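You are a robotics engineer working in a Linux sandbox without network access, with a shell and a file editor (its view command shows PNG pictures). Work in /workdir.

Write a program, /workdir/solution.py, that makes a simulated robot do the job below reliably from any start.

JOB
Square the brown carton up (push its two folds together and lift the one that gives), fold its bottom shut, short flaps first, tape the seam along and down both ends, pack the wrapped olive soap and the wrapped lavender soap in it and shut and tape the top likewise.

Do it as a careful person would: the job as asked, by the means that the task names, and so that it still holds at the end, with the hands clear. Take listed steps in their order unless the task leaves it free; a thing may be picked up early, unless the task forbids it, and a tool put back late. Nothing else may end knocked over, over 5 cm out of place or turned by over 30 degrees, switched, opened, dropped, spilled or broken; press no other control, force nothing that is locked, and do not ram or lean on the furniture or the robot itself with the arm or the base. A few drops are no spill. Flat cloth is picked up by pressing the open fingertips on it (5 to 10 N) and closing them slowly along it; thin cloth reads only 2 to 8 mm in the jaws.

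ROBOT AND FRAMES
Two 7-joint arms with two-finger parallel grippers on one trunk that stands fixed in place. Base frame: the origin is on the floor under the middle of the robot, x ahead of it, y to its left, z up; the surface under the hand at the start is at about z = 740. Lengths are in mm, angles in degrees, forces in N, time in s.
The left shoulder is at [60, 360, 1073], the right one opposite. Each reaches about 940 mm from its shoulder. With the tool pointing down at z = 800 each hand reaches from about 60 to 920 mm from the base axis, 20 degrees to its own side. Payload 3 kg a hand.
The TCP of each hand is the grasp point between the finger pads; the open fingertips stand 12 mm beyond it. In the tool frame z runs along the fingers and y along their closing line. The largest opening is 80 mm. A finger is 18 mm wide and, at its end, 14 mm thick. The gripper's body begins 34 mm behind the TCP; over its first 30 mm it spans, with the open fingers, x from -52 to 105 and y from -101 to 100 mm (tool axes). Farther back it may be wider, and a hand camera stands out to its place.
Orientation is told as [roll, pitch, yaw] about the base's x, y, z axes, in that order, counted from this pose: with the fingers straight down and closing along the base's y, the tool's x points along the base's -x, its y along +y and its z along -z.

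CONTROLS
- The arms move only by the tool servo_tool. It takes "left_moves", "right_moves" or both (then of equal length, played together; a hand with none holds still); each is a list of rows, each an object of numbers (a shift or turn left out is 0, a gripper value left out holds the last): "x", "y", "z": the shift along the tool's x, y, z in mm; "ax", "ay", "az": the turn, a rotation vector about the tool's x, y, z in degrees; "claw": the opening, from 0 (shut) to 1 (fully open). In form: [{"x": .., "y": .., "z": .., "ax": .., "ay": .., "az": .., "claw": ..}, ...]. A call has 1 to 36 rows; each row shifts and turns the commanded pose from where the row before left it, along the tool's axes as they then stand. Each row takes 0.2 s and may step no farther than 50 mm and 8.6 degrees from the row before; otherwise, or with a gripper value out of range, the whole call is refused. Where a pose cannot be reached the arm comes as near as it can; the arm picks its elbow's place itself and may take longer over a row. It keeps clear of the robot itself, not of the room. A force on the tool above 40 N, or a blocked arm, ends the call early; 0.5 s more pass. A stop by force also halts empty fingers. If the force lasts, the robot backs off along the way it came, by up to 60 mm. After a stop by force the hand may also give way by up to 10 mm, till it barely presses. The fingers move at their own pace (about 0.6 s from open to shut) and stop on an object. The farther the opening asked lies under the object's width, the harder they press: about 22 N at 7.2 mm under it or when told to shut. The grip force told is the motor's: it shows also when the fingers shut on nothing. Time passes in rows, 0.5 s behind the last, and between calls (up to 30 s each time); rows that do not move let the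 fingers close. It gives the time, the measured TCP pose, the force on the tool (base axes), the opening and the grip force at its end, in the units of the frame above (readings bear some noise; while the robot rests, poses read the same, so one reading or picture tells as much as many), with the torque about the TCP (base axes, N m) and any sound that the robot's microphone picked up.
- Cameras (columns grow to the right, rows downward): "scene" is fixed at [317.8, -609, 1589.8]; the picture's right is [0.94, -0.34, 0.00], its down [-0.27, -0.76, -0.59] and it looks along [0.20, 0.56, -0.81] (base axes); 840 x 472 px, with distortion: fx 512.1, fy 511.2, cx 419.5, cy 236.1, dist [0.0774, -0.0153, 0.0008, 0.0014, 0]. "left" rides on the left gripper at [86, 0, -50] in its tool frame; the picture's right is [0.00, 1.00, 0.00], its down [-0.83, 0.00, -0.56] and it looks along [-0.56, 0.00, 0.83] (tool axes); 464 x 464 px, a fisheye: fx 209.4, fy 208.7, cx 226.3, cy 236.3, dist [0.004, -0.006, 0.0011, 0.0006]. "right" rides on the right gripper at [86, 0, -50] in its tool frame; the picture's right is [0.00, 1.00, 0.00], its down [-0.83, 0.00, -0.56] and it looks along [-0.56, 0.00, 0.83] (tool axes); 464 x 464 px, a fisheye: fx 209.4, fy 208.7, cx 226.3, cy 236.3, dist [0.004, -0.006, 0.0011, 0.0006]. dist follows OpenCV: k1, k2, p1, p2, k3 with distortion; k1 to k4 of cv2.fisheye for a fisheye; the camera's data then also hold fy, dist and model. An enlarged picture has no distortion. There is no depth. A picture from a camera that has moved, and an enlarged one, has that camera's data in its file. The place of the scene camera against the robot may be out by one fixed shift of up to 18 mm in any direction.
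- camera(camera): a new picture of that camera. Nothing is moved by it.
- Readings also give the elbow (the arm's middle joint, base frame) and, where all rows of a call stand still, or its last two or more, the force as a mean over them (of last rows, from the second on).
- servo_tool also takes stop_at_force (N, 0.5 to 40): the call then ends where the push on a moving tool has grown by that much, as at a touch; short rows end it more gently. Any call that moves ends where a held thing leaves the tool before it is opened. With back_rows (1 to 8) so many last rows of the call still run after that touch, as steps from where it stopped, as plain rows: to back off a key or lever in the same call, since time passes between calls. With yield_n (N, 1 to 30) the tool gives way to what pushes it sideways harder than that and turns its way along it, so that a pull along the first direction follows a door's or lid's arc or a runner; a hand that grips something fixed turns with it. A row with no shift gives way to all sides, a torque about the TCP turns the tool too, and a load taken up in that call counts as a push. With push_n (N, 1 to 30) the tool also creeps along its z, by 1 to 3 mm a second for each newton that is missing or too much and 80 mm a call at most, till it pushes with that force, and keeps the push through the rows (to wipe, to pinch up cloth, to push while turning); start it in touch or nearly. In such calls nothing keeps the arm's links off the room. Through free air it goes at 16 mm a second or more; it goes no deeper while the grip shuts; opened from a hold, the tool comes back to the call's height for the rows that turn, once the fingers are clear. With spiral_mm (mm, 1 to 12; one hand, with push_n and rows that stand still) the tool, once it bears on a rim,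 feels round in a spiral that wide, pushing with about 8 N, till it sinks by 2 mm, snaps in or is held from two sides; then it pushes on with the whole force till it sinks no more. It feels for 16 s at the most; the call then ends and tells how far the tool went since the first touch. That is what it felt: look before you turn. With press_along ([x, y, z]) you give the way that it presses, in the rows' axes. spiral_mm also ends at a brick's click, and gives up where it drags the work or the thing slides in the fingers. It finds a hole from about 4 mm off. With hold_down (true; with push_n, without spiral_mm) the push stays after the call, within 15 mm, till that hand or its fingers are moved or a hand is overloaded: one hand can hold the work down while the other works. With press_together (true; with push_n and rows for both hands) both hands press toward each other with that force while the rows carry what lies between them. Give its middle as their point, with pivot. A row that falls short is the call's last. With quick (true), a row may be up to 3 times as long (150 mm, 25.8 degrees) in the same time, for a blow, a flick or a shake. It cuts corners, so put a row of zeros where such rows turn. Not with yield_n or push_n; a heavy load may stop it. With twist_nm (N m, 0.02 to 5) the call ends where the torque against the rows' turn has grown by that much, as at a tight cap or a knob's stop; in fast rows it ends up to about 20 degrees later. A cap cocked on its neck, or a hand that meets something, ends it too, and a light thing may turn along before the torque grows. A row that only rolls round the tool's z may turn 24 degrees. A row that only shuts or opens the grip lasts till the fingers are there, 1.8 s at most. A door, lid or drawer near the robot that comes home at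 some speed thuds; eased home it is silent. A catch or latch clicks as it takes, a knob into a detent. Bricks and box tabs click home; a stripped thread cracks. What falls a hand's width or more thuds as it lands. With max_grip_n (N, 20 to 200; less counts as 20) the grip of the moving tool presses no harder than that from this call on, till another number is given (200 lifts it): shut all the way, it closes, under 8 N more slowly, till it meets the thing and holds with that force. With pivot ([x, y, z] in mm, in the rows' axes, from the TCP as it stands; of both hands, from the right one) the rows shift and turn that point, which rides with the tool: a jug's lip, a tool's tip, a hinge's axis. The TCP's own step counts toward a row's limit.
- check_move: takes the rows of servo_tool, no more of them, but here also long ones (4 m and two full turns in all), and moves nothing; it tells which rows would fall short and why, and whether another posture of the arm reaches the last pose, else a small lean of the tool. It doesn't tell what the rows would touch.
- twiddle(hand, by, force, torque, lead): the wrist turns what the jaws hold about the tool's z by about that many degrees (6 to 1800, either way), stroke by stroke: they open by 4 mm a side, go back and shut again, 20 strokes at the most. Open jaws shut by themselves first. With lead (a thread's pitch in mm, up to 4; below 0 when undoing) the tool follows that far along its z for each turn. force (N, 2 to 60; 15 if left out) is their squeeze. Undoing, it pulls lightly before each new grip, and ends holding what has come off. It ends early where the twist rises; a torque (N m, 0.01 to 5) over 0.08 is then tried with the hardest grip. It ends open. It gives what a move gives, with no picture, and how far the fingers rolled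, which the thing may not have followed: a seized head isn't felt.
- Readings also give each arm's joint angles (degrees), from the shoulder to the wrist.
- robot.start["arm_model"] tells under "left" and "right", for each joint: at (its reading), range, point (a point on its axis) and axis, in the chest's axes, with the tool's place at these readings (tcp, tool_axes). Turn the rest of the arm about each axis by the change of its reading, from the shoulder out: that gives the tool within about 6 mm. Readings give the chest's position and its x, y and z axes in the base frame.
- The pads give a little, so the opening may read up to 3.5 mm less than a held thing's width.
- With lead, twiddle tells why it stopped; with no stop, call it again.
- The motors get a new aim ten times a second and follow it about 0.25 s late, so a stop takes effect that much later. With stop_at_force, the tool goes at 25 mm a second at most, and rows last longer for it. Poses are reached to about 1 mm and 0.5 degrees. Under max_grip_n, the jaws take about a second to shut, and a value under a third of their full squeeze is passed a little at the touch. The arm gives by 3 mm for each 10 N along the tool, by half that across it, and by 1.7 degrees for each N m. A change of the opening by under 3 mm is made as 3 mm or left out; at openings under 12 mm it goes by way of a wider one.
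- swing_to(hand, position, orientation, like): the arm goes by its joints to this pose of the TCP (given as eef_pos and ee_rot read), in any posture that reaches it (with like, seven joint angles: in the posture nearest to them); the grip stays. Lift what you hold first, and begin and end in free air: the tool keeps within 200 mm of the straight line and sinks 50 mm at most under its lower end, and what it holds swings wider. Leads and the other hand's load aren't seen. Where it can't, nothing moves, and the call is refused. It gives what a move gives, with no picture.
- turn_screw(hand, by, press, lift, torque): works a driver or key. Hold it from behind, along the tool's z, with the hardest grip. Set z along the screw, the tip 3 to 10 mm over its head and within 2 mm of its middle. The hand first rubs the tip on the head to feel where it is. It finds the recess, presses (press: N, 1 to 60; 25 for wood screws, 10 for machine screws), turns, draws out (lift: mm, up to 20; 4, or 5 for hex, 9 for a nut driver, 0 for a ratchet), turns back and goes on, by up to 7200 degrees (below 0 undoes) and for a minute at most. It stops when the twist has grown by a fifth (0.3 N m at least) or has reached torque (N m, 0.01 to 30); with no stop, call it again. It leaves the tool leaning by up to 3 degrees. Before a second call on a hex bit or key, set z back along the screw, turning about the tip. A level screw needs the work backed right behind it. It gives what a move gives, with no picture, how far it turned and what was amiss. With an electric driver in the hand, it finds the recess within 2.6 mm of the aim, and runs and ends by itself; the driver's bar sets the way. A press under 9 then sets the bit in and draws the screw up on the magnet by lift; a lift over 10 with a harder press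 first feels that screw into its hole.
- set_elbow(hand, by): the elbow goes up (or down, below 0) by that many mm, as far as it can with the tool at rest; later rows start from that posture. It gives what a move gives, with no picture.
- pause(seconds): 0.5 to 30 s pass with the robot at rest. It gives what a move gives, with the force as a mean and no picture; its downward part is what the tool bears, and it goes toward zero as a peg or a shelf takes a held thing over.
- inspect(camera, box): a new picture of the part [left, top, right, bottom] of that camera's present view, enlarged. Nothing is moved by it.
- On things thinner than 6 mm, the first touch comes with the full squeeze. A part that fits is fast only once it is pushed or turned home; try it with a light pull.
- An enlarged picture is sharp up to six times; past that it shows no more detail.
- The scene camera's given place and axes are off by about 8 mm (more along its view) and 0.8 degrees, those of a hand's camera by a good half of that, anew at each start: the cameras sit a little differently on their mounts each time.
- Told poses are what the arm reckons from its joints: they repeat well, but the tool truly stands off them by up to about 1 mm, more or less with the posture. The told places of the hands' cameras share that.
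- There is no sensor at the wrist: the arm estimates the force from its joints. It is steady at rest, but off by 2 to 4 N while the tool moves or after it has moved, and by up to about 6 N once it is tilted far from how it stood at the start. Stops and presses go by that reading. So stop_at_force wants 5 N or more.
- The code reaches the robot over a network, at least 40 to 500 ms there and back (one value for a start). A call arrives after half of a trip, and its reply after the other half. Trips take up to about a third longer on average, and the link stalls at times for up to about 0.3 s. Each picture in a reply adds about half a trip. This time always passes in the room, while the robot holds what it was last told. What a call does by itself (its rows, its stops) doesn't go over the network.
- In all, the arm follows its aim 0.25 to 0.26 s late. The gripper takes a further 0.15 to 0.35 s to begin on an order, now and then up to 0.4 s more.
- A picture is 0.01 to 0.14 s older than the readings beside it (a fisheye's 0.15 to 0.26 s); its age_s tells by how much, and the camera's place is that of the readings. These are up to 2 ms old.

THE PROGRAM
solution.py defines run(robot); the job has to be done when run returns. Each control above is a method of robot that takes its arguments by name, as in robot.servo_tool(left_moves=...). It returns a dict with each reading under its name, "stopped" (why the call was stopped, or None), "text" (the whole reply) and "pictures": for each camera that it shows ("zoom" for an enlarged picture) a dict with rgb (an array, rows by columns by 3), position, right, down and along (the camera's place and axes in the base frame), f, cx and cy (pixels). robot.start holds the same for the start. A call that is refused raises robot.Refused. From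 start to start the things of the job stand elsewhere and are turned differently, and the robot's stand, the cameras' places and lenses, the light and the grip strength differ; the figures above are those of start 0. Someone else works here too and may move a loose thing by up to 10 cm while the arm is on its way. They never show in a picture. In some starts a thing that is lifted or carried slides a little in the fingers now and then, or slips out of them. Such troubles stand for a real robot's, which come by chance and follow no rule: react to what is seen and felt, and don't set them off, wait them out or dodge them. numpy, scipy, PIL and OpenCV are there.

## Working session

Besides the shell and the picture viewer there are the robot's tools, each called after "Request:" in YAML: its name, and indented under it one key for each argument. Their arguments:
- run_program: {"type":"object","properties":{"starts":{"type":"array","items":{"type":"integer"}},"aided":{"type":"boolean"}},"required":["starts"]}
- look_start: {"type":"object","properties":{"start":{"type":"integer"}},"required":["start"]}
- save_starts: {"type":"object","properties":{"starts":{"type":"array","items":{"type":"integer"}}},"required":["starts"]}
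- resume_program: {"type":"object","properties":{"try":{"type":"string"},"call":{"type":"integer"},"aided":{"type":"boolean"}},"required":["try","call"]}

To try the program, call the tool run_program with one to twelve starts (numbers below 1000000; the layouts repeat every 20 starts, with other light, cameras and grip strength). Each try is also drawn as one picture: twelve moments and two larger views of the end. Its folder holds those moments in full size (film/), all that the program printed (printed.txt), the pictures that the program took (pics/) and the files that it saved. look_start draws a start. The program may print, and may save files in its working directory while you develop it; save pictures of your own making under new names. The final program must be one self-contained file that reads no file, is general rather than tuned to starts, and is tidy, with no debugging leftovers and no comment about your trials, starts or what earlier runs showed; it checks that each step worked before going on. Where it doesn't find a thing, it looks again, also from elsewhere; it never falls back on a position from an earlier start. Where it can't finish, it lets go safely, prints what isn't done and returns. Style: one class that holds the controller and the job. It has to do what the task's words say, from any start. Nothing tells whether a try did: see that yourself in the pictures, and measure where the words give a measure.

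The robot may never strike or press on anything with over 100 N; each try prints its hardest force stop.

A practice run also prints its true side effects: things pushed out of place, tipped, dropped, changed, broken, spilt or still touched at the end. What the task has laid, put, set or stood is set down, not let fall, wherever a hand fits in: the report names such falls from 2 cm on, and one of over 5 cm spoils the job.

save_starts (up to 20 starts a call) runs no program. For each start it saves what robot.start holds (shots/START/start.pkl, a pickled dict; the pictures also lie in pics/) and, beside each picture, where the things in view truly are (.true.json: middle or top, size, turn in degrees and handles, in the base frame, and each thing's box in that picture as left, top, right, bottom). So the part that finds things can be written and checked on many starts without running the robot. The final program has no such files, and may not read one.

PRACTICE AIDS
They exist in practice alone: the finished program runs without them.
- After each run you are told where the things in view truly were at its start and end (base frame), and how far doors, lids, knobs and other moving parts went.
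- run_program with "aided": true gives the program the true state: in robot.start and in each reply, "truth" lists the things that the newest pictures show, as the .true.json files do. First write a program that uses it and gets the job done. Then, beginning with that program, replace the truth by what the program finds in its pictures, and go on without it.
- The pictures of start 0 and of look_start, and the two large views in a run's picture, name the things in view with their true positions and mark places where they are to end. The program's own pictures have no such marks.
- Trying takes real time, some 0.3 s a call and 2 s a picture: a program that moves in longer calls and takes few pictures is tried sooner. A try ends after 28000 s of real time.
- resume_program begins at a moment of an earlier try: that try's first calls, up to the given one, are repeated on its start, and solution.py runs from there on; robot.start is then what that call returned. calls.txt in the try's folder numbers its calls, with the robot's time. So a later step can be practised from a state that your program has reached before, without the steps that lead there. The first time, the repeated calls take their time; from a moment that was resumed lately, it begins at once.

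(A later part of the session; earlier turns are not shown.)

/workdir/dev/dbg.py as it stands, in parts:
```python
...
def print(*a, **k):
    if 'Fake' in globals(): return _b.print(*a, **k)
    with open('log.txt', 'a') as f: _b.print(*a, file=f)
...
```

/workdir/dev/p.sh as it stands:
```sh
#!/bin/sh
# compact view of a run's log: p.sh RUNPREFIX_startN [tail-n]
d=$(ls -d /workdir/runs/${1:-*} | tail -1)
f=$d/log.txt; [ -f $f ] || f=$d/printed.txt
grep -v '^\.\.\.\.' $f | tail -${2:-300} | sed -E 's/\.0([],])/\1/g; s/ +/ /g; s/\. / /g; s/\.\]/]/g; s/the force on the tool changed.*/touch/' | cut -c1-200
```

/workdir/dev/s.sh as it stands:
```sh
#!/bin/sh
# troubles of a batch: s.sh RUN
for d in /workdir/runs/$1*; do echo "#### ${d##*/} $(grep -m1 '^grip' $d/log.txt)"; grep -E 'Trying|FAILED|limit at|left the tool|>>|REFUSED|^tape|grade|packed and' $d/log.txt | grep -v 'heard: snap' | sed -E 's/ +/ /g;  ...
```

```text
truly, at the start (base frame, mm): brown carton middle [674.0, -241.0, 742.0], turned -96.0 degrees; wrapped olive soap middle [557.0, 168.0, 760.0], turned -151.0 degrees; brown carton inside top [630.0, -236.0, 818.0], turned -96.0 degrees; wrapped lavender soap middle [591.0, 14.0, 760.0], turned 161.0 degrees; brown carton back bottom flap middle [570.0, -380.0, 751.0], turned to 0.0 degrees (shut 90.0, open 0.0); brown carton front bottom flap middle [586.0, -231.0, 742.0], turned to 0.0 degrees (shut 90.0, open 0.0); brown carton left bottom flap middle [594.0, -196.0, 748.0], turned to 0.0 degrees (shut 90.0, open 0.0); brown carton back wall middle [658.0, -390.0, 751.0], turned to 178.0 degrees (shut 90.0, open 0.0); brown carton left wall middle [678.0, -206.0, 748.0], turned to 2.0 degrees (shut 90.0, open 0.0); brown carton back top flap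 middle [746.0, -399.0, 751.0], turned to 0.0 degrees (shut 90.0, open 0.0); brown carton front top flap middle [763.0, -250.0, 742.0], turned to 0.0 degrees (shut 90.0, open 0.0); brown carton left top flap middle [763.0, -215.0, 748.0], turned to 0.0 degrees (shut 90.0, open 0.0)
truly, at the end (base frame, mm): brown carton middle [549.0, 41.0, 792.0], turned -171.0 degrees; brown carton right top flap middle [463.0, 106.0, 839.0], turned to 90.0 degrees (shut 90.0, open 0.0); brown carton left top flap middle [609.0, 126.0, 839.0], turned to 90.0 degrees (shut 90.0, open 0.0); brown carton back top flap middle [528.0, 154.0, 843.0], turned to 90.3 degrees (shut 90.0, open 0.0); brown carton front top flap middle [544.0, 78.0, 843.0], turned to 90.3 degrees (shut 90.0, open 0.0); brown carton right wall middle [425.0, 100.0, 792.0], turned to 88.3 degrees (shut 90.0, open 0.0); brown carton left wall middle [646.0, 133.0, 792.0], turned to 88.3 degrees (shut 90.0, open 0.0); brown carton back wall middle [522.0, 192.0, 792.0], turned to 91.7 degrees (shut 90.0, open 0.0)
truly, parts that move: brown carton back bottom flap turns from 90 (shut) to 0 (open) degrees: 0 at the start, -82.4 to 90.3 on the way, 90 at the end; brown carton front bottom flap turns from 90 (shut) to 0 (open) degrees: 0 at the start, -82.4 to 90.3 on the way, 90 at the end; brown carton left bottom flap turns from 90 (shut) to 0 (open) degrees: 0 at the start, 0 to 162.8 on the way, 89.7 at the end; brown carton back wall turns from 90 (shut) to 0 (open) degrees: 178 at the start, 45.1 to 178 on the way, 91.7 at the end; brown carton left wall turns from 90 (shut) to 0 (open) degrees: 2 at the start, 2 to 134.9 on the way, 88.3 at the end; brown carton back top flap turns from 90 (shut) to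 0 (open) degrees: 0 at the start, -83.4 to 90.3 on the way, 90.3 at the end; brown carton front top flap turns from 90 (shut) to 0 (open) degrees: 0 at the start, -81.3 to 90.3 on the way, 90.3 at the end; brown carton left top flap turns from 90 (shut) to 0 (open) degrees: 0 at the start, 0 to 165.8 on the way, 90 at the end

start 85: the program ran to its end; ended at 674 s after 327 calls; force stops 0; side effects: none; picture: runs/071_start85/film.png
truly, at the start (base frame, mm): wrapped olive soap middle [489.0, 227.0, 760.0], turned 164.0 degrees; brown carton inside top [438.0, 54.0, 818.0], turned -102.0 degrees; wrapped lavender soap middle [676.0, 146.0, 760.0], turned 125.0 degrees; brown carton back top flap middle [535.0, -121.0, 751.0], turned to 0.0 degrees (shut 90.0, open 0.0); brown carton right top flap middle [524.0, -155.0, 744.0], turned to -0.0 degrees (shut 90.0, open 0.0); brown carton back wall middle [449.0, -102.0, 751.0], turned to 178.0 degrees (shut 90.0, open 0.0); brown carton right wall middle [441.0, -137.0, 744.0], turned to 2.0 degrees (shut 90.0, open 0.0); brown carton front top flap middle [568.0, 25.0, 742.0], turned to 0.0 degrees (shut 90.0, open 0.0); brown carton left top flap middle [572.0, 60.0, 748.0], turned to 0.0 degrees (shut 90.0, open 0.0); brown carton back bottom flap middle [362.0, -83.0, 751.0], turned to 0.0 degrees (shut 90.0, open 0.0); brown carton left wall middle [489.0, 79.0, 748.0], turned to 2.0 degrees (shut 90.0, open 0.0); brown carton right bottom flap middle [358.0, -118.0, 744.0], turned to -0.0 degrees (shut 90.0, open 0.0); brown carton front bottom flap middle [394.0, 64.0, 742.0], turned to 0.0 degrees (shut 90.0, open 0.0); brown carton left bottom flap middle [406.0, 97.0, 748.0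], turned to 0.0 degrees (shut 90.0, open 0.0); leaflet middle [939.0, -96.0, 873.0], turned -93.0 degrees
truly, at the end (base frame, mm): brown carton middle [560.0, 27.0, 792.0], turned -168.0 degrees; brown carton left top flap middle [615.0, 116.0, 839.0], turned to 90.0 degrees (shut 90.0, open 0.0); brown carton right top flap middle [470.0, 88.0, 839.0], turned to 90.0 degrees (shut 90.0, open 0.0); brown carton back top flap middle [533.0, 140.0, 843.0], turned to 90.3 degrees (shut 90.0, open 0.0); brown carton front top flap middle [552.0, 65.0, 843.0], turned to 90.3 degrees (shut 90.0, open 0.0); brown carton left wall middle [652.0, 125.0, 792.0], turned to 88.6 degrees (shut 90.0, open 0.0); brown carton right wall middle [433.0, 80.0, 792.0], turned to 88.6 degrees (shut 90.0, open 0.0); brown carton back wall middle [525.0, 177.0, 792.0], turned to 91.4 degrees (shut 90.0, open 0.0)
truly, parts that move: brown carton back top flap turns from 90 (shut) to 0 (open) degrees: 0 at the start, -83.4 to 90.3 on the way, 90.3 at the end; brown carton right top flap turns from 90 (shut) to 0 (open) degrees: -0 at the start, -0 to 165.2 on the way, 90 at the end; brown carton back wall turns from 90 (shut) to 0 (open) degrees: 178 at the start, 45 to 178 on the way, 91.4 at the end; brown carton right wall turns from 90 (shut) to 0 (open) degrees: 2 at the start, 2 to 135 on the way, 88.6 at the end; brown carton front top flap turns from 90 (shut) to 0 (open) degrees: 0 at the start, -81.7 to 90.3 on the way, 90.3 at the end; brown carton left top flap turns from 90 (shut) to 0 (open) degrees: 0 at the start, 0 to 163.9 on the way, 90 at the end; brown carton back bottom flap turns from 90 (shut) to 0 (open) degrees: 0 at the start, -80.8 to 90.3 on the way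, 90 at the end; brown carton left wall turns from 90 (shut) to 0 (open) degrees: 2 at the start, 2 to 135 on the way, 88.6 at the end

start 86: the program ran to its end; ended at 973 s after 492 calls; force stops 0; side effects: none; picture: runs/071_start86/film.png
truly, at the start (base frame, mm): brown carton middle [649.0, -23.0, 742.0], turned -90.0 degrees; wrapped olive soap middle [513.0, 224.0, 760.0], turned -121.0 degrees; brown carton inside top [604.0, -23.0, 818.0], turned -90.0 degrees; wrapped lavender soap middle [751.0, 187.0, 760.0], turned 110.0 degrees; brown carton back bottom flap middle [560.0, -173.0, 751.0], turned to 0.0 degrees (shut 90.0, open 0.0); brown carton right bottom flap middle [564.0, -208.0, 744.0], turned to -0.0 degrees (shut 90.0, open 0.0); brown carton back wall middle [649.0, -173.0, 751.0], turned to 178.0 degrees (shut 90.0, open 0.0); brown carton right wall middle [649.0, -208.0, 744.0], turned to 2.0 degrees (shut 90.0, open 0.0); brown carton back top flap middle [738.0, -173.0, 751.0], turned to 0.0 degrees (shut 90.0, open 0.0); brown carton right top flap middle [734.0, -208.0, 744.0], turned to -0.0 degrees (shut 90.0, open 0.0); brown carton front bottom flap middle [560.0, -23.0, 742.0], turned to 0.0 degrees (shut 90.0, open 0.0); brown carton left bottom flap middle [564.0, 12.0, 748.0], turned to 0.0 degrees (shut 90.0, open 0.0); brown carton left wall middle [649.0, 12.0, 748.0], turned to 2.0 degrees (shut 90.0, open 0.0); brown carton front top flap middle [738.0, -23.0, 742.0], turned to 0.0 degrees (shut 90.0, open 0.0); red tape gun middle [689.0, -486.0, 769.0], turned 10.0 degrees; brown carton left top flap middle [734.0, 12.0, 748.0], turned to 0.0 degrees (shut 90.0, open 0.0)
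truly, at the end (base frame, mm): brown carton middle [580.0, 33.0, 792.0], turned -175.0 degrees; brown carton left top flap middle [645.0, 115.0, 839.0], turned to 90.0 degrees (shut 90.0, open 0.0); brown carton right top flap middle [498.0, 103.0, 839.0], turned to 90.0 degrees (shut 90.0, open 0.0); brown carton back top flap middle [566.0, 147.0, 843.0], turned to 90.3 degrees (shut 90.0, open 0.0); brown carton left wall middle [683.0, 119.0, 792.0], turned to 88.5 degrees (shut 90.0, open 0.0); brown carton front top flap middle [577.0, 71.0, 843.0], turned to 90.3 degrees (shut 90.0, open 0.0); brown carton right wall middle [460.0, 99.0, 792.0], turned to 88.5 degrees (shut 90.0, open 0.0); brown carton back wall middle [563.0, 186.0, 792.0], turned to 91.5 degrees (shut 90.0, open 0.0)
truly, parts that move: brown carton back bottom flap turns from 90 (shut) to 0 (open) degrees: 0 at the start, -83.2 to 90.3 on the way, 90 at the end; brown carton right bottom flap turns from 90 (shut) to 0 (open) degrees: -0 at the start, -0 to 169.4 on the way, 89.7 at the end; brown carton back wall turns from 90 (shut) to 0 (open) degrees: 178 at the start, 45.1 to 178 on the way, 91.5 at the end; brown carton right wall turns from 90 (shut) to 0 (open) degrees: 2 at the start, 2 to 134.9 on the way, 88.5 at the end; brown carton back top flap turns from 90 (shut) to 0 (open) degrees: 0 at the start, -84.5 to 90.3 on the way, 90.3 at the end; brown carton right top flap turns from 90 (shut) to 0 (open) degrees: -0 at the start, -0 to 166.6 on the way, 90 at the end; brown carton front bottom flap turns from 90 (shut) to 0 (open) degrees: 0 at the start, -81.1 to 90.3 on the way, 90 at the end; brown carton left bottom flap turns from 90 (shut) to 0 (open) degrees: 0 at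 the start, 0 to 165.8 on the way, 89.7 at the end

start 87: the program ran to its end; ended at 1007 s after 457 calls; force stops 2, the hardest at 49 N; side effects: parcel is still touched; parcel back is still touched; picture: runs/071_start87/film.png
truly, at the start (base frame, mm): brown carton middle [588.0, -140.0, 742.0], turned -61.0 degrees; wrapped olive soap middle [393.0, 98.0, 760.0], turned -108.0 degrees; brown carton inside top [549.0, -161.0, 818.0], turned -61.0 degrees; wrapped lavender soap middle [564.0, 72.0, 760.0], turned -34.0 degrees; brown carton left bottom flap middle [497.0, -150.0, 748.0], turned to 0.0 degrees (shut 90.0, open 0.0); brown carton front bottom flap middle [510.0, -183.0, 742.0], turned to 0.0 degrees (shut 90.0, open 0.0); brown carton back bottom flap middle [583.0, -314.0, 751.0], turned to 0.0 degrees (shut 90.0, open 0.0); brown carton left wall middle [571.0, -109.0, 748.0], turned to 2.0 degrees (shut 90.0, open 0.0); brown carton right bottom flap middle [604.0, -343.0, 744.0], turned to -0.0 degrees (shut 90.0, open 0.0); brown carton back wall middle [661.0, -271.0, 751.0], turned to 178.0 degrees (shut 90.0, open 0.0); brown carton right wall middle [678.0, -301.0, 744.0], turned to 2.0 degrees (shut 90.0, open 0.0); brown carton left top flap middle [645.0, -68.0, 748.0], turned to 0.0 degrees (shut 90.0, open 0.0); brown carton front top flap middle [665.0, -96.0, 742.0], turned to 0.0 degrees (shut 90.0, open 0.0); brown carton back top flap middle [738.0, -227.0, 751.0], turned to 0.0 degrees (shut 90.0, open 0.0); brown carton right top flap middle [752.0, -260.0, 744.0], turned to -0.0 degrees (shut 90.0, open 0.0)
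truly, at the end (base frame, mm): brown carton middle [554.0, 23.0, 1000.0], turned -180.0 degrees; brown carton inside top [553.0, 101.0, 959.0], turned -180.0 degrees; wrapped lavender soap middle [554.0, 99.0, 1014.0], turned -89.0 degrees; brown carton back wall middle [549.0, 176.0, 1007.0], turned to 91.7 degrees (shut 90.0, open 0.0); brown carton back top flap middle [551.0, 142.0, 1079.0], turned to 53.0 degrees (shut 90.0, open 0.0); brown carton front top flap middle [556.0, 47.0, 1077.0], turned to 47.2 degrees (shut 90.0, open 0.0); brown carton right top flap middle [479.0, 98.0, 1053.0], turned to 88.4 degrees (shut 90.0, open 0.0); brown carton left top flap middle [626.0, 97.0, 1050.0], turned to 88.2 degrees (shut 90.0, open 0.0); brown carton right wall middle [440.0, 99.0, 1006.0], turned to 88.3 degrees (shut 90.0, open 0.0); leaflet middle [900.0, -110.0, 873.0], turned -81.0 degrees
truly, parts that move: brown carton left bottom flap turns from 90 (shut) to 0 (open) degrees: 0 at the start, 0 to 163.4 on the way, 89.7 at the end; brown carton front bottom flap turns from 90 (shut) to 0 (open) degrees: 0 at the start, -81.7 to 90.3 on the way, 89.9 at the end; brown carton back bottom flap turns from 90 (shut) to 0 (open) degrees: 0 at the start, -81.5 to 90.3 on the way, 89.9 at the end; brown carton left wall turns from 90 (shut) to 0 (open) degrees: 2 at the start, 2 to 135 on the way, 88.3 at the end; brown carton right bottom flap turns from 90 (shut) to 0 (open) degrees: -0 at the start, -0 to 168.8 on the way, 89.7 at the end; brown carton back wall turns from 90 (shut) to 0 (open) degrees: 178 at the start, 45 to 178 on the way, 91.7 at the end; brown carton right wall turns from 90 (shut) to 0 (open) degrees: 2 at the start, 2 to 135 on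 the way, 88.3 at the end; brown carton left top flap turns from 90 (shut) to 0 (open) degrees: 0 at the start, 0 to 167.1 on the way, 88.2 at the end
FAILED the hands do not get through

start 88: the program ran to its end; ended at 781 s after 354 calls; force stops 0; side effects: none; picture: runs/071_start88/film.png
truly, at the start (base frame, mm): brown carton middle [482.0, -225.0, 742.0], turned -104.0 degrees; wrapped olive soap middle [336.0, 56.0, 760.0], turned -75.0 degrees; brown carton inside top [438.0, -214.0, 818.0], turned -104.0 degrees; wrapped lavender soap middle [468.0, 101.0, 760.0], turned -117.0 degrees; brown carton back wall middle [446.0, -370.0, 751.0], turned to 178.0 degrees (shut 90.0, open 0.0); brown carton back top flap middle [532.0, -391.0, 751.0], turned to 0.0 degrees (shut 90.0, open 0.0); brown carton back bottom flap middle [360.0, -349.0, 751.0], turned to 0.0 degrees (shut 90.0, open 0.0); brown carton front top flap middle [568.0, -246.0, 742.0], turned to 0.0 degrees (shut 90.0, open 0.0); brown carton left wall middle [490.0, -190.0, 748.0], turned to 2.0 degrees (shut 90.0, open 0.0); brown carton front bottom flap middle [395.0, -203.0, 742.0], turned to 0.0 degrees (shut 90.0, open 0.0); brown carton left top flap middle [573.0, -211.0, 748.0], turned to 0.0 degrees (shut 90.0, open 0.0); brown carton left bottom flap middle [407.0, -170.0, 748.0], turned to 0.0 degrees (shut 90.0, open 0.0); red tape gun middle [489.0, -636.0, 769.0], turned 10.0 degrees; leaflet middle [794.0, -300.0, 873.0], turned -90.0 degrees
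truly, at the end (base frame, mm): brown carton middle [570.0, 37.0, 792.0], turned -168.0 degrees; brown carton right top flap middle [479.0, 97.0, 839.0], turned to 90.0 degrees (shut 90.0, open 0.0); brown carton left top flap middle [623.0, 126.0, 839.0], turned to 90.0 degrees (shut 90.0, open 0.0); brown carton front top flap middle [562.0, 74.0, 843.0], turned to 90.3 degrees (shut 90.0, open 0.0); brown carton right wall middle [442.0, 88.0, 792.0], turned to 87.8 degrees (shut 90.0, open 0.0); brown carton back top flap middle [540.0, 149.0, 843.0], turned to 90.3 degrees (shut 90.0, open 0.0); brown carton left wall middle [660.0, 135.0, 792.0], turned to 87.8 degrees (shut 90.0, open 0.0); brown carton back wall middle [532.0, 186.0, 792.0], turned to 92.2 degrees (shut 90.0, open 0.0)
truly, parts that move: brown carton back wall turns from 90 (shut) to 0 (open) degrees: 178 at the start, 45.1 to 178 on the way, 92.2 at the end; brown carton back top flap turns from 90 (shut) to 0 (open) degrees: 0 at the start, -81.9 to 90.3 on the way, 90.3 at the end; brown carton back bottom flap turns from 90 (shut) to 0 (open) degrees: 0 at the start, -82.7 to 90.3 on the way, 90 at the end; brown carton front top flap turns from 90 (shut) to 0 (open) degrees: 0 at the start, -81.6 to 90.3 on the way, 90.3 at the end; brown carton left wall turns from 90 (shut) to 0 (open) degrees: 2 at the start, 2 to 134.9 on the way, 87.8 at the end; brown carton front bottom flap turns from 90 (shut) to 0 (open) degrees: 0 at the start, -83.1 to 90.3 on the way, 90 at the end; brown carton left top flap turns from 90 (shut) to 0 (open) degrees: 0 at the start, 0 to 167.7 on the way, 90 at the end; brown carton left bottom flap turns from 90 (shut) to 0 (open) degrees: 0 at the start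, 0 to 166.4 on the way, 89.7 at the end

start 89: the program ran to its end; ended at 757 s after 367 calls; force stops 0; side effects: none; picture: runs/071_start89/film.png
truly, at the start (base frame, mm): brown carton middle [565.0, 0.0, 742.0], turned -118.0 degrees; wrapped olive soap middle [302.0, 89.0, 760.0], turned 90.0 degrees; brown carton inside top [526.0, 21.0, 818.0], turned -118.0 degrees; wrapped lavender soap middle [476.0, 214.0, 760.0], turned 121.0 degrees; leaflet middle [833.0, -186.0, 873.0], turned -101.0 degrees; brown carton back top flap middle [574.0, -174.0, 751.0], turned to 0.0 degrees (shut 90.0, open 0.0); brown carton back wall middle [495.0, -133.0, 751.0], turned to 178.0 degrees (shut 90.0, open 0.0); brown carton front top flap middle [644.0, -42.0, 742.0], turned to 0.0 degrees (shut 90.0, open 0.0); brown carton left top flap middle [657.0, -9.0, 748.0], turned to 0.0 degrees (shut 90.0, open 0.0); brown carton back bottom flap middle [417.0, -91.0, 751.0], turned to 0.0 degrees (shut 90.0, open 0.0); brown carton right bottom flap middle [404.0, -124.0, 744.0], turned to -0.0 degrees (shut 90.0, open 0.0); brown carton left bottom flap middle [506.0, 71.0, 748.0], turned to 0.0 degrees (shut 90.0, open 0.0); brown carton left wall middle [582.0, 31.0, 748.0], turned to 2.0 degrees (shut 90.0, open 0.0); red tape gun middle [489.0, -536.0, 769.0], turned 10.0 degrees; brown carton front bottom flap middle [487.0, 41.0, 742.0], turned to 0.0 degrees (shut 90.0, open 0.0)
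truly, at the end (base frame, mm): brown carton middle [555.0, 33.0, 792.0], turned -171.0 degrees; brown carton left top flap middle [613.0, 119.0, 839.0], turned to 90.0 degrees (shut 90.0, open 0.0); brown carton right top flap middle [467.0, 98.0, 839.0], turned to 90.0 degrees (shut 90.0, open 0.0); brown carton front top flap middle [549.0, 71.0, 843.0], turned to 90.3 degrees (shut 90.0, open 0.0); brown carton back top flap middle [532.0, 146.0, 843.0], turned to 90.3 degrees (shut 90.0, open 0.0); brown carton left wall middle [651.0, 126.0, 792.0], turned to 88.0 degrees (shut 90.0, open 0.0); brown carton right wall middle [430.0, 91.0, 792.0], turned to 88.0 degrees (shut 90.0, open 0.0); brown carton back wall middle [526.0, 184.0, 792.0], turned to 92.0 degrees (shut 90.0, open 0.0); brown carton back bottom flap middle [532.0, 146.0, 742.0], turned to 90.0 degrees (shut 90.0, open 0.0)
truly, parts that move: brown carton back top flap turns from 90 (shut) to 0 (open) degrees: 0 at the start, -83 to 90.3 on the way, 90.3 at the end; brown carton back wall turns from 90 (shut) to 0 (open) degrees: 178 at the start, 45.1 to 178 on the way, 92 at the end; brown carton front top flap turns from 90 (shut) to 0 (open) degrees: 0 at the start, -81.5 to 90.3 on the way, 90.3 at the end; brown carton left top flap turns from 90 (shut) to 0 (open) degrees: 0 at the start, 0 to 165.5 on the way, 90 at the end; brown carton back bottom flap turns from 90 (shut) to 0 (open) degrees: 0 at the start, -82.4 to 90.3 on the way, 90 at the end; brown carton right bottom flap turns from 90 (shut) to 0 (open) degrees: -0 at the start, -0 to 169.4 on the way, 89.7 at the end; brown carton left bottom flap turns from 90 (shut) to 0 (open) degrees: 0 at the start, 0 to 166.9 on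 the way, 89.7 at the end; brown carton left wall turns from 90 (shut) to 0 (open) degrees: 2 at the start, 2 to 134.9 on the way, 88 at the end
```

```bash
cd /workdir; sh dev/s.sh 071; for s in 99 95; do echo "## $s"; sh dev/p.sh 071_start$s 24; done
```

```text
#### 071_start84 grip 29.3
 >> 65 the left forearm leant on something, up to 9 N
tape [45. 49.] [[58, 58, 60, 61, 58], [39, 35, 34, 36, 33]]
tape [46. 50.] [[61, 60, 59, 59, 58], [37, 32, 33, 34, 34]]
The carton is packed and taped shut.
#### 071_start85 grip 21.7
tape [45. 48.] [[35, 35, 37, 37, 32], [35, 35, 37, 36, 33]]
tape [42. 45.] [[45, 47, 47, 43, 41], [44, 42, 41, 37, 37]]
The carton is packed and taped shut.
#### 071_start86 grip 37.2
Trying again, as the gun has slid in the fingers.
Trying again, as the gun has slid in the fingers.
 STOP 295 row 30 (right hand): the held thing left the tool
tape [50. 54.] [[22, 24, 22, 19, 16], [36, 35, 35, 35, 34]]
tape [49. 53.] [[35, 36, 36, 31, 30], [39, 37, 36, 35, 34]]
The carton is packed and taped shut.
#### 071_start87 grip 42.7
tape [44. 47.] [[34, 33, 36, 36, 32], [35, 33, 36, 36, 34]]
Trying again, as the gun has slid in the fingers.
Trying again, as the gun has slid in the fingers.
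 STOP 343 row 29 (right hand): the force on the tool passed its limit at 44 N 
 STOP 344 row 5 (right hand): the force on the tool passed its limit at 49 N 
Trying again, as the right hand does not get through.
 gun grade 0.62
 >> 456 right hand out of reach, row 29 (row 29: joint 2, 5, 6 at its end (1 is at the shoulder); short by 3 mm and 1 degrees)
FAILED the hands do not get through ['tape', 'persist', 'start_again', 'regain', 'leave_carton', 'both', 'need']
 >> 457 right hand out of reach, row 8 (row 8: joint 5, 6 at its end (1 is at the shoulder); short by 11 mm and 0 degrees)
#### 071_start88 grip 28.0
 STOP 37 row 4 (left hand): the held thing left the tool
tape [33. 42.] [[43, 45, 40, 47, 40], [41, 37, 38, 39, 38]]
tape [31. 41.] [[59, 51, 48, 52, 49], [43, 42, 40, 40, 39]]
The carton is packed and taped shut.
#### 071_start89 grip 38.3
tape [47. 49.] [[51, 53, 55, 52, 50], [36, 33, 34, 33, 32]]
 >> 220 heard: thud
 STOP 220 row 5 (left hand): the held thing left the tool
Trying again, as the left hand does not get through.
 STOP 263 row 1 (left hand): the held thing left the tool
Trying again, as the left hand does not get through.
tape [42. 47.] [[68, 67, 68, 66, 65], [39, 40, 36, 34, 35]]
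The carton is packed and taped shut.
#### 071_start94 grip 31.7
 STOP 66 row 2 (left hand): the force on the tool passed its limit at 40 N 
 STOP 87 row 15 (left hand): the force on the tool passed its limit at 40 N 
tape [45. 51.] [[36, 37, 38, 37, 32], [54, 44, 42, 41, 38]]
 >> 282 left hand out of reach, row 7 (row 7: joint 4 at its end (1 is at the shoulder); short by 5 mm and 2 degrees)
Trying again, as the hands do not get through.
 >> 291 left hand out of reach, row 13 (row 13: joint 4 at its end (1 is at the shoulder); short by 6 mm and 2 degrees)
FAILED the hands do not get through ['fold_flaps', 'persist', 'regain', 'take_carton', 'both', 'need']
#### 071_start95 grip 40.0
tape [46. 53.] [[55, 53, 56, 55, 52], [28, 24, 24, 25, 23]]
Trying again, as the long flaps do not stay open.
Trying again, as the long flaps do not stay open.
Trying again, as the long flaps do not stay open.
FAILED the long flaps do not stay open ['pack', 'persist', 'spread_long_flaps', 'need']
#### 071_start96 grip 44.3
tape [45. 48.] [[40, 41, 41, 40, 36], [33, 35, 37, 34, 32]]
tape [43. 47.] [[42, 43, 41, 41, 44], [32, 31, 32, 31, 31]]
The carton is packed and taped shut.
#### 071_start97 grip 28.9
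tape [45. 52.] [[57, 54, 64, 60, 55], [43, 36, 37, 39, 36]]
Trying again, as the fingers lose the soap.
tape [38. 48.] [[66, 63, 62, 67, 62], [46, 43, 44, 42, 43]]
The carton is packed and taped shut.
#### 071_start98 grip 26.3
tape [43. 47.] [[44, 43, 44, 42, 40], [36, 35, 36, 35, 34]]
tape [44. 46.] [[53, 53, 51, 50, 51], [37, 36, 34, 35, 35]]
The carton is packed and taped shut.
#### 071_start99 grip 29.2
 STOP 65 row 2 (right hand): the force on the tool passed its limit at 40 N 
 STOP 182 row 25 (right hand): the held thing left the tool
tape [56. 60.] [[61, 62, 62, 61, 60], [28, 21, 22, 22, 21]]
Trying again, as the long flaps do not stay open.
Trying again, as the long flaps do not stay open.
Trying again, as the long flaps do not stay open.
FAILED the long flaps do not stay open ['pack', 'persist', 'spread_long_flaps', 'need']
## 99
[270] standing [455 193.4 22.6 75.5 79.7 90 3.6] 0.92 
tape [56 60] [[61, 62, 62, 61, 60], [28, 21, 22, 22, 21]]
== 5 taping the bottom call 274
[278|531s] pinched 0.2 10.6 FL [-6 11 -0] FR [ 5 -10 1]
[280|543s] down FL [-3 11 5] FR [ 4 -7 6]
[287] standing [460 195.3 23.1 -1.4 -1.1 0 -1.4] 0.94 
== 6 turning the carton over call 287
[290|563s] spread FL [-3 1 8] FR [-0 2 6]
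[296] standing [459.8 197 22.3 4.8 -34.2 0 -2.4] 0.92 
Trying again, as the long flaps do not stay open.
[302] standing [460.2 196.7 21.9 3.5 -34.1 0 -2.9] 0.92 
[305|583s] spread FL [ 0 -2 6] FR [-1 0 7]
[311] standing [459.5 196.2 21.7 7.4 -34.2 0 -2.9] 0.92 
Trying again, as the long flaps do not stay open.
[317] standing [459.9 196.1 21.3 5.7 -34.2 0 -2.8] 0.91 
[320|603s] spread FL [-2 0 7] FR [-2 0 6]
[326] standing [460 196.4 21.5 9.5 -34.3 0 -2.9] 0.9 
Trying again, as the long flaps do not stay open.
[332] standing [460 196.6 21.5 10.4 -34.4 0 -3.2] 0.9 
[335|624s] spread FL [-2 -1 5] FR [-0 2 7]
[341] standing [459.7 196.7 21.2 10.3 -34.4 0 -2.7] 0.9 
FAILED the long flaps do not stay open ['pack', 'persist', 'spread_long_flaps', 'need']
q l [ 460 356 1063] q[ -5 -24 0 145 17 62 -104] r [ 460 37 1064] q[ 37 -2 5 125 15 48 -57]
Stopping, as the long flaps do not stay open Not done: packing the soaps, folding the top shut, taping the top.
## 95
[185] standing [509.2 130.7 17.2 74.7 78.6 90 2.7] 0.89 
tape [46 53] [[55, 53, 56, 55, 52], [28, 24, 24, 25, 23]]
== 5 taping the bottom call 189
[193|389s] pinched -0.4 8.1 FL [-4 7 1] FR [ 6 -9 2]
[195|402s] down FL [-5 10 2] FR [ 4 -7 7]
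[202] standing [514.5 133.3 16.8 3.1 1.3 0 -2.1] 0.95 
== 6 turning the carton over call 202
[205|421s] spread FL [-3 -4 7] FR [0 2 6]
[211] standing [513.2 133.3 15.8 11.3 -33.6 0 -1.4] 0.88 
Trying again, as the long flaps do not stay open.
[217] standing [513.4 132.9 15.8 11 -33.2 0 -1.3] 0.88 
[220|442s] spread FL [-3 -0 7] FR [-0 -1 8]
[226] standing [513.2 132.6 15.6 13 -41.5 0 -1.4] 0.86 
Trying again, as the long flaps do not stay open.
[232] standing [513.3 132.5 15.7 13.6 -41.6 0 -1.5] 0.86 
[235|465s] spread FL [-0 -2 6] FR [-2 1 7]
[241] standing [513 132.4 15.5 14.7 -43.3 0 -1.2] 0.86 
Trying again, as the long flaps do not stay open.
[247] standing [513.1 132.4 15.4 13.7 -43.2 0 -1.4] 0.87 
[250|489s] spread FL [-1 -2 6] FR [-1 -1 9]
[256] standing [512.6 132.4 15.3 13.4 -33.4 0 -1.6] 0.86 
FAILED the long flaps do not stay open ['pack', 'persist', 'spread_long_flaps', 'need']
q l [ 513 292 1063] q[ 3 -15 0 137 18 58 -96] r [ 513 -27 1063] q[ 44 -1 -10 123 16 50 -66]
Stopping, as the long flaps do not stay open Not done: packing the soaps, folding the top shut, taping the top.
```

```bash
cd /workdir && for s in 94 87; do echo "## $s"; sh dev/p.sh 071_start$s 42; done
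```

```text
## 94
[168] blade 52 FR [-8 -2 -4] FL [ 0 -2 18] w 23.0 
[169] blade 48 FR [-7 -2 -6] FL [ 0 -2 17] w 23.0 
 >> 170 heard: snap
[170] blade 44 FR [-8 -2 -4] FL [ 1 -1 16] w 23.0 s
gun [ 488.7 -535 8.7] None
[187] standing [426.5 215.5 20.1 71.1 80.8 90 3.3] 0.9 
tape [45 51] [[36, 37, 38, 37, 32], [54, 44, 42, 41, 38]]
== 5 taping the bottom call 191
[195|395s] pinched 0.5 10.8 FL [-6 11 2] FR [ 3 -11 1]
[197|407s] down FL [-4 10 4] FR [ 1 -9 5]
[204] standing [430 215.8 20.4 2.9 3.3 0 -2.4] 0.95 
== 6 turning the carton over call 204
[207|427s] spread FL [-1 -4 7] FR [-2 2 7]
[213] standing [431 214.1 18.6 -45.3 -41.7 0 -1.9] 0.92 
olive [530.1 452.3 -1.7 40 ] None
park olive [530.1 452.3 -1.7 40 ] [470 460 0]
olive [469.8 460.3 0.1 40 ] None
park olive [469.8 460.3 0.1 40 ] [469.8 460.3 0.1]
 STOP 239 stopped in row 26 (left hand): touch
[239|480s] set 747.1 51.8 FL [-2 1 2] FR [1 0 1]
q l [424 236 780] q[ 9 21 15 141 -38 47 -14] r [ 430 -144 1063] q[ 35 -24 -9 147 13 51 -71]
inside [430.4 209.9 -71.5 40 ] None
[249] standing [420.1 214.8 28.4 -40.4 -41.4 0 -1.4] 0.88 
lavender [663.6 449.2 -0.3 40 ] None
park lavender [663.6 449.2 -0.3 40 ] [663.6 449.2 -0.3]
 STOP 262 stopped in row 16 (left hand): touch
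[262|520s] set 786.8 51.8 FL [-2 -2 -2] FR [-0 1 1]
q l [408 236 820] q[ 3 14 22 144 -29 52 -13] r [ 432 -145 1063] q[ 34 -23 -7 146 13 51 -71]
inside [416.4 211.6 -61.6 40 ] None
[272] standing [420.1 214.9 28.7 -40.5 -41.8 0 -1.2] 0.82 
== 7 packing the soaps call 272
q l [582 304 905] q[ -6 14 11 125 4 49 -59] r [257 125 905] q[ 50 9 18 138 -20 27 -34]
[274|543s] stroked FL [-2 -2 5] FR [ 2 -0 5]
[275|544s] creased FL [-4 -6 2] FR [ 6 5 -2]
[281] standing [419.2 214.1 28.8 -41.2 -41.4 90 -0.4] 0.83 
 >> 282 left hand out of reach, approached as far as the arm can: row 7 (row 7: joint 4 at its end (1 is at the shoulder); short by 5.0 mm and 2.0 degrees)
Trying again, as the hands do not get through.
[288] standing [419.4 214.5 28.7 -41.2 -41.8 90 -0.4] 0.83 
 >> 291 left hand out of reach, approached as far as the arm can: row 13 (row 13: joint 4 at its end (1 is at the shoulder); short by 6.0 mm and 2.0 degrees)
FAILED the hands do not get through ['fold_flaps', 'persist', 'regain', 'take_carton', 'both', 'need']
q l [344 371 952] q[ -63 -40 36 174 75 81 -144] r [498 56 942] q[ 33 34 -10 111 90 96 28]
Stopping, as the hands do not get through Not done: folding the top shut, taping the top.
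## 87
seat 233 17.7
[303] start FR [ 2 -1 -5] FL [-2 -2 19] w 21.9 s
seat 107 42.1
Trying again, as the gun has slid in the fingers.
 STOP 311 stopped in row 2 (right hand): touch
gun [ 545.9 -588.3 8.6] None
[321] standing [554.5 110.1 18.1 52.1 54.1 90 -0.9] 0.96 
[327|733s] held FL [-4 -2 17] FR [-0 -0 -1]
gun [ 545.9 -587.8 8.6] None
grip 41.6
seat 234 17.6
[337] start FR [ 3 -2 -3] FL [-3 -2 18] w 21.9 s
seat 110 40.9
Trying again, as the gun has slid in the fingers.
 STOP 343 stopped in row 29 (right hand): the force on the tool passed its limit at 44 N (the readings are from after the stop); the commanded pose is now the measured one FL [ 0 -2 -1] FR [1 0 1]
 STOP 344 stopped in row 5 (right hand): the force on the tool passed its limit at 49 N (the readings are from after the stop); the commanded pose is now the measured one FL [ 1 -1 -1] FR [ 0 -1 3]
Trying again, as the right hand does not get through.
 STOP 348 stopped in row 2 (right hand): touch
 gun grade 0.62
[359] standing [436 -62.7 43.9 30.4 -33 0 -4.6] 0.47 
[373] standing [477.3 -17.9 -53.5 42.7 43.3 90 -4.3] 0.85 
spot gun 588.0 -254.0 3.2312
 fallen [ 567.5 -224.5 286.9 -20.7 21.2] 0.84
fallen right [ 567.5 -224.5 286.9 -20.7 21.2] None
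drag right [ 587 -257 833.2] [ 75 -129.9 0 ]
 STOP 401 stopped in row 7 (right hand): touch
[402|885s] dragged FL [ 1 -4 -1] FR [-0 4 18]
q l [ 450 380 1100] q[ -4 -29 1 143 0 66 -3] r [ 661 -381 805] q[ -8 36 4 107 12 48 -140]
[408] standing [477.8 -18 -53.5 51.6 45.4 90 -3.9] 0.91 
spot gun 624.0 -342.0 2.9770288
 fallen [ 634.7 -316.3 266.5 7.2 -1.2] 0.85
fallen right [ 634.7 -316.3 266.5 7.2 -1.2] None
gun [ 630.3 -316.3 -92 ] None
grip 42.7
gun [ 545.7 -588.3 8.9] None
[450] standing [477.3 -17.6 -53.5 51.8 44.8 90 -3.7] 0.94 
[454|996s] pinched -1.9 5.3 FL [ 9 2 -2] FR [-8 -9 0]
 >> 456 right hand out of reach, approached as far as the arm can: row 29 (row 29: joint 2, 5, 6 at its end (1 is at the shoulder); short by 3.0 mm and 1.0 degrees)
FAILED the hands do not get through ['tape', 'persist', 'start_again', 'regain', 'leave_carton', 'both', 'need']
q l [550 193 830] q[ 7 25 -1 130 80 56 -150] r [553 6 826] q[-30 99 75 83 163 -34 -91]
Stopping, as the hands do not get through Not done: taping the top.
 >> 457 right hand out of reach, approached as far as the arm can: row 8 (row 8: joint 5, 6 at its end (1 is at the shoulder); short by 11.0 mm and 0.0 degrees)
```

```bash
cd /workdir && ls runs/071_start87/pics | tail -48 | tr '\n' ' '; ls runs/071_start87/film | tr '\n' ' '; sed -n '/^33[0-9] /,/^35[0-9] /p' runs/071_start87/q.txt | cut -c1-170; sed -n '335,350p' runs/071_start87/calls.txt | cut -c1-260; cat dev/m.py
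```

```text
429_left.json 429_left.png 430_right.json 430_right.png 433_left.json 433_left.png 434_right.json 434_right.png 437_left.json 437_left.png 438_right.json 438_right.png 443_right.json 443_right.png 446_right.json 446_right.png 449_right.json 449_right.png 461_left.json 461_left.png 462_right.json 462_right.png 465_left.json 465_left.png 466_right.json 466_right.png 469_left.json 469_left.png 470_right.json 470_right.png 473_left.json 473_left.png 474_right.json 474_right.png 480_right.json 480_right.png 483_right.json 483_right.png 486_right.json 486_right.png 490_right.json 490_right.png 501_right.json 501_right.png 505_left.json 505_left.png 506_right.json 506_right.png 00_0s.png 01_38s.png 02_72s.png 03_111s.png 04_165s.png 05_235s.png 06_324s.png 07_451s.png 08_625s.png 09_736s.png 10_867s.png 11_1007s.png 331 servo 739.4 l [474, 83, 857] [29, 13, 4, 140, -12, 25, 63] 58 r [509, -610, 840] [-31, 17, 5, 140, 42, 13, -76] 56
332 servo 743.7 l [474, 83, 857] [29, 13, 4, 140, -12, 25, 63] 58 r [510, -611, 770] [-40, 30, 15, 135, 49, 4, -85] 56
333 servo 745.5 l [474, 83, 857] [29, 13, 4, 140, -12, 25, 63] 58 r [510, -611, 770] [-40, 29, 15, 136, 49, 4, -85] 22
336 servo 754.4 l [474, 83, 857] [29, 13, 4, 140, -12, 25, 63] 58 r [537, -220, 791] [84, 47, -56, 133, 45, 29, 66] 22
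337 servo 760.8 l [475, 83, 857] [30, 13, 4, 140, -12, 25, 63] 58 r [726, 161, 977] [31, 73, -16, 35, 90, 82, 76] 22
340 servo 765.1 l [473, 84, 1052] [29, -9, 6, 132, -4, 53, 56] 58 r [726, 161, 976] [31, 72, -16, 36, 90, 82, 75] 22
341 servo 766.1 l [474, 84, 1060] [29, -10, 6, 132, -4, 54, 55] 58 r [726, 161, 976] [31, 72, -16, 36, 90, 82, 75] 22
342 swing 768.4 l [450, 380, 1100] [-3, -29, 0, 143, 0, 66, -3] 58 r [726, 161, 976] [31, 72, -16, 36, 90, 82, 75] 22
343 servo 774.9 l [450, 380, 1100] [-3, -29, 0, 143, 0, 66, -3] 58 r [551, -191, 853] [67, 24, -46, 132, 30, 34, 71] 22
344 servo 776.7 l [450, 381, 1100] [-3, -29, 0, 143, 0, 66, -3] 58 r [553, -194, 852] [68, 26, -47, 132, 28, 34, 74] 22
345 servo 777.8 l [450, 380, 1101] [-3, -29, 0, 143, 0, 66, -3] 58 r [553, -194, 852] [69, 26, -47, 132, 27, 34, 74] 22
346 servo 778.7 l [450, 380, 1102] [-3, -29, 0, 143, 0, 66, -3] 58 r [553, -194, 852] [69, 26, -47, 132, 27, 34, 74] 22
347 swing 779.7 l [450, 380, 1100] [-3, -29, 0, 143, 0, 66, -3] 58 r [553, -194, 852] [69, 26, -47, 132, 27, 34, 74] 22
348 servo 780.9 l [450, 380, 1100] [-3, -29, 0, 143, 0, 66, -3] 58 r [553, -194, 852] [68, 25, -47, 132, 27, 34, 74] 22
349 servo 782.9 l [450, 380, 1100] [-3, -29, 0, 143, 0, 66, -3] 58 r [552, -194, 852] [69, 25, -47, 132, 27, 33, 74] 42
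350 servo 784.7 l [450, 380, 1100] [-3, -29, 0, 143, 0, 66, -3] 58 r [553, -194, 952] [81, 10, -62, 132, 7, 44, 87] 42
335 747.0 s camera
336 754.4 s servo_tool
337 760.8 s servo_tool
338 762.0 s pause
339 762.3 s camera
340 765.1 s servo_tool
341 766.1 s servo_tool
342 768.4 s swing_to
343 774.9 s servo_tool
344 776.7 s servo_tool
345 777.8 s servo_tool
346 778.7 s servo_tool
347 779.7 s swing_to
348 780.9 s servo_tool
349 782.9 s servo_tool
350 784.7 s servo_tool
import sys,cv2,numpy as np
# usage: m.py out cols height files...
out,cols,h=sys.argv[1],int(sys.argv[2]),int(sys.argv[3])
ims=[]
for f in sys.argv[4:]:
    im=cv2.imread(f); s=h/im.shape[0]
    im=cv2.resize(im,None,fx=s,fy=s,interpolation=cv2.INTER_AREA if s<1 else cv2.INTER_CUBIC)[:h]
    cv2.putText(im,f.split('/')[-1][:-4],(5,18),0,0.6,(0,255,255),2)
    ims.append(im)
w=max(i.shape[1] for i in ims)
ims=[np.pad(i,((0,h-i.shape[0]),(0,w-i.shape[1]),(0,0))) for i in ims]
while len(ims)%cols: ims.append(np.zeros_like(ims[0]))
cv2.imwrite(out,np.vstack([np.hstack(ims[j:j+cols]) for j in range(0,len(ims),cols)]),[cv2.IMWRITE_JPEG_QUALITY,88])
```

```bash
cd /workdir && ls runs/071_start87/pics/*.png | xargs -n1 basename | awk -F_ '$1>320 && $1<410' | tr '\n' ' '; sed -n '/^30[3-9] /p;/^31[01] /p' runs/071_start87/q.txt | cut -c1-170; sh dev/p.sh 071_start87 52 | head -12
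```

```text
325_left.png 326_right.png 334_left.png 335_right.png 344_right.png 350_right.png 354_right.png 366_right.png 370_left.png 371_right.png 381_right.png 386_right.png 390_right.png 405_right.png 303 servo 677.4 l [474, 84, 857] [32, 13, 2, 140, -11, 24, 61] 58 r [727, 161, 972] [31, 72, -16, 36, 90, 81, 75] 22
306 servo 681.7 l [473, 86, 1053] [31, -9, 4, 133, -4, 53, 55] 58 r [727, 161, 972] [31, 72, -16, 36, 90, 81, 75] 22
307 servo 682.7 l [473, 85, 1060] [31, -10, 4, 132, -4, 54, 55] 58 r [727, 161, 972] [31, 72, -16, 36, 90, 81, 75] 22
308 swing 685.0 l [450, 380, 1100] [-3, -29, 0, 143, 0, 66, -3] 58 r [727, 162, 972] [31, 72, -16, 36, 90, 81, 75] 22
309 servo 691.6 l [450, 380, 1100] [-3, -29, 0, 143, 0, 66, -3] 58 r [539, -217, 792] [74, 38, -48, 135, 27, 24, 79] 22
310 servo 698.5 l [450, 380, 1100] [-3, -29, 0, 143, 0, 66, -3] 58 r [504, -610, 792] [-66, 29, 28, 141, -22, 2, -28] 22
311 servo 699.8 l [450, 380, 1100] [-3, -29, 0, 143, 0, 66, -3] 58 r [504, -611, 792] [-66, 29, 28, 141, -22, 2, -28] 22
q l [729 165 904] q[ 15 42 0 80 5 67 -60] r [377 55 904] q[ 27 9 25 138 -22 27 -37]
[272|601s] stroked FL [-0 -3 2] FR [2 1 3]
[273|602s] creased FL [-3 -4 -1] FR [ 5 1 -1]
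[279] standing [554.9 110.5 17.6 -41.6 -40.1 90 -0.3] 0.85 
[281|625s] long FL [-6 2 12] FR [ 3 -3 7]
[287] standing [554.2 110.7 17.6 45.4 45.9 90 -0.5] 0.97 
== 8 folding the top shut call 287
[293|649s] held FL [-4 -2 18] FR [-0 0 -1]
gun [ 539.3 -588.8 8.5] None
grip 41.8
seat 233 17.7
[303] start FR [ 2 -1 -5] FL [-2 -2 19] w 21.9 s
```

```bash
cd /workdir && P=runs/071_start87/pics; python3 dev/m.py tmp/a.jpg 4 330 $P/344_right.png $P/350_right.png $P/354_right.png $P/366_right.png $P/386_right.png $P/390_right.png $P/405_right.png runs/071_start87/film/10_867s.png; python3 - <<'E'
import cv2
im=cv2.imread('/workdir/tmp/a.jpg'); print(im.shape)
E
python3 dev/m.py tmp/a.jpg 4 330 $P/344_right.png $P/350_right.png $P/354_right.png $P/366_right.png $P/381_right.png $P/386_right.png $P/390_right.png $P/405_right.png; ls $P/*.png | xargs -n1 basename | awk -F_ '$1>=405 && $1<432' | tr '\n' ' '
```

```text
(660, 2112, 3)
405_right.png 410_left.png 411_right.png 415_left.png 416_right.png 419_left.png 420_right.png 424_left.png 425_right.png 429_left.png 430_right.png 
```

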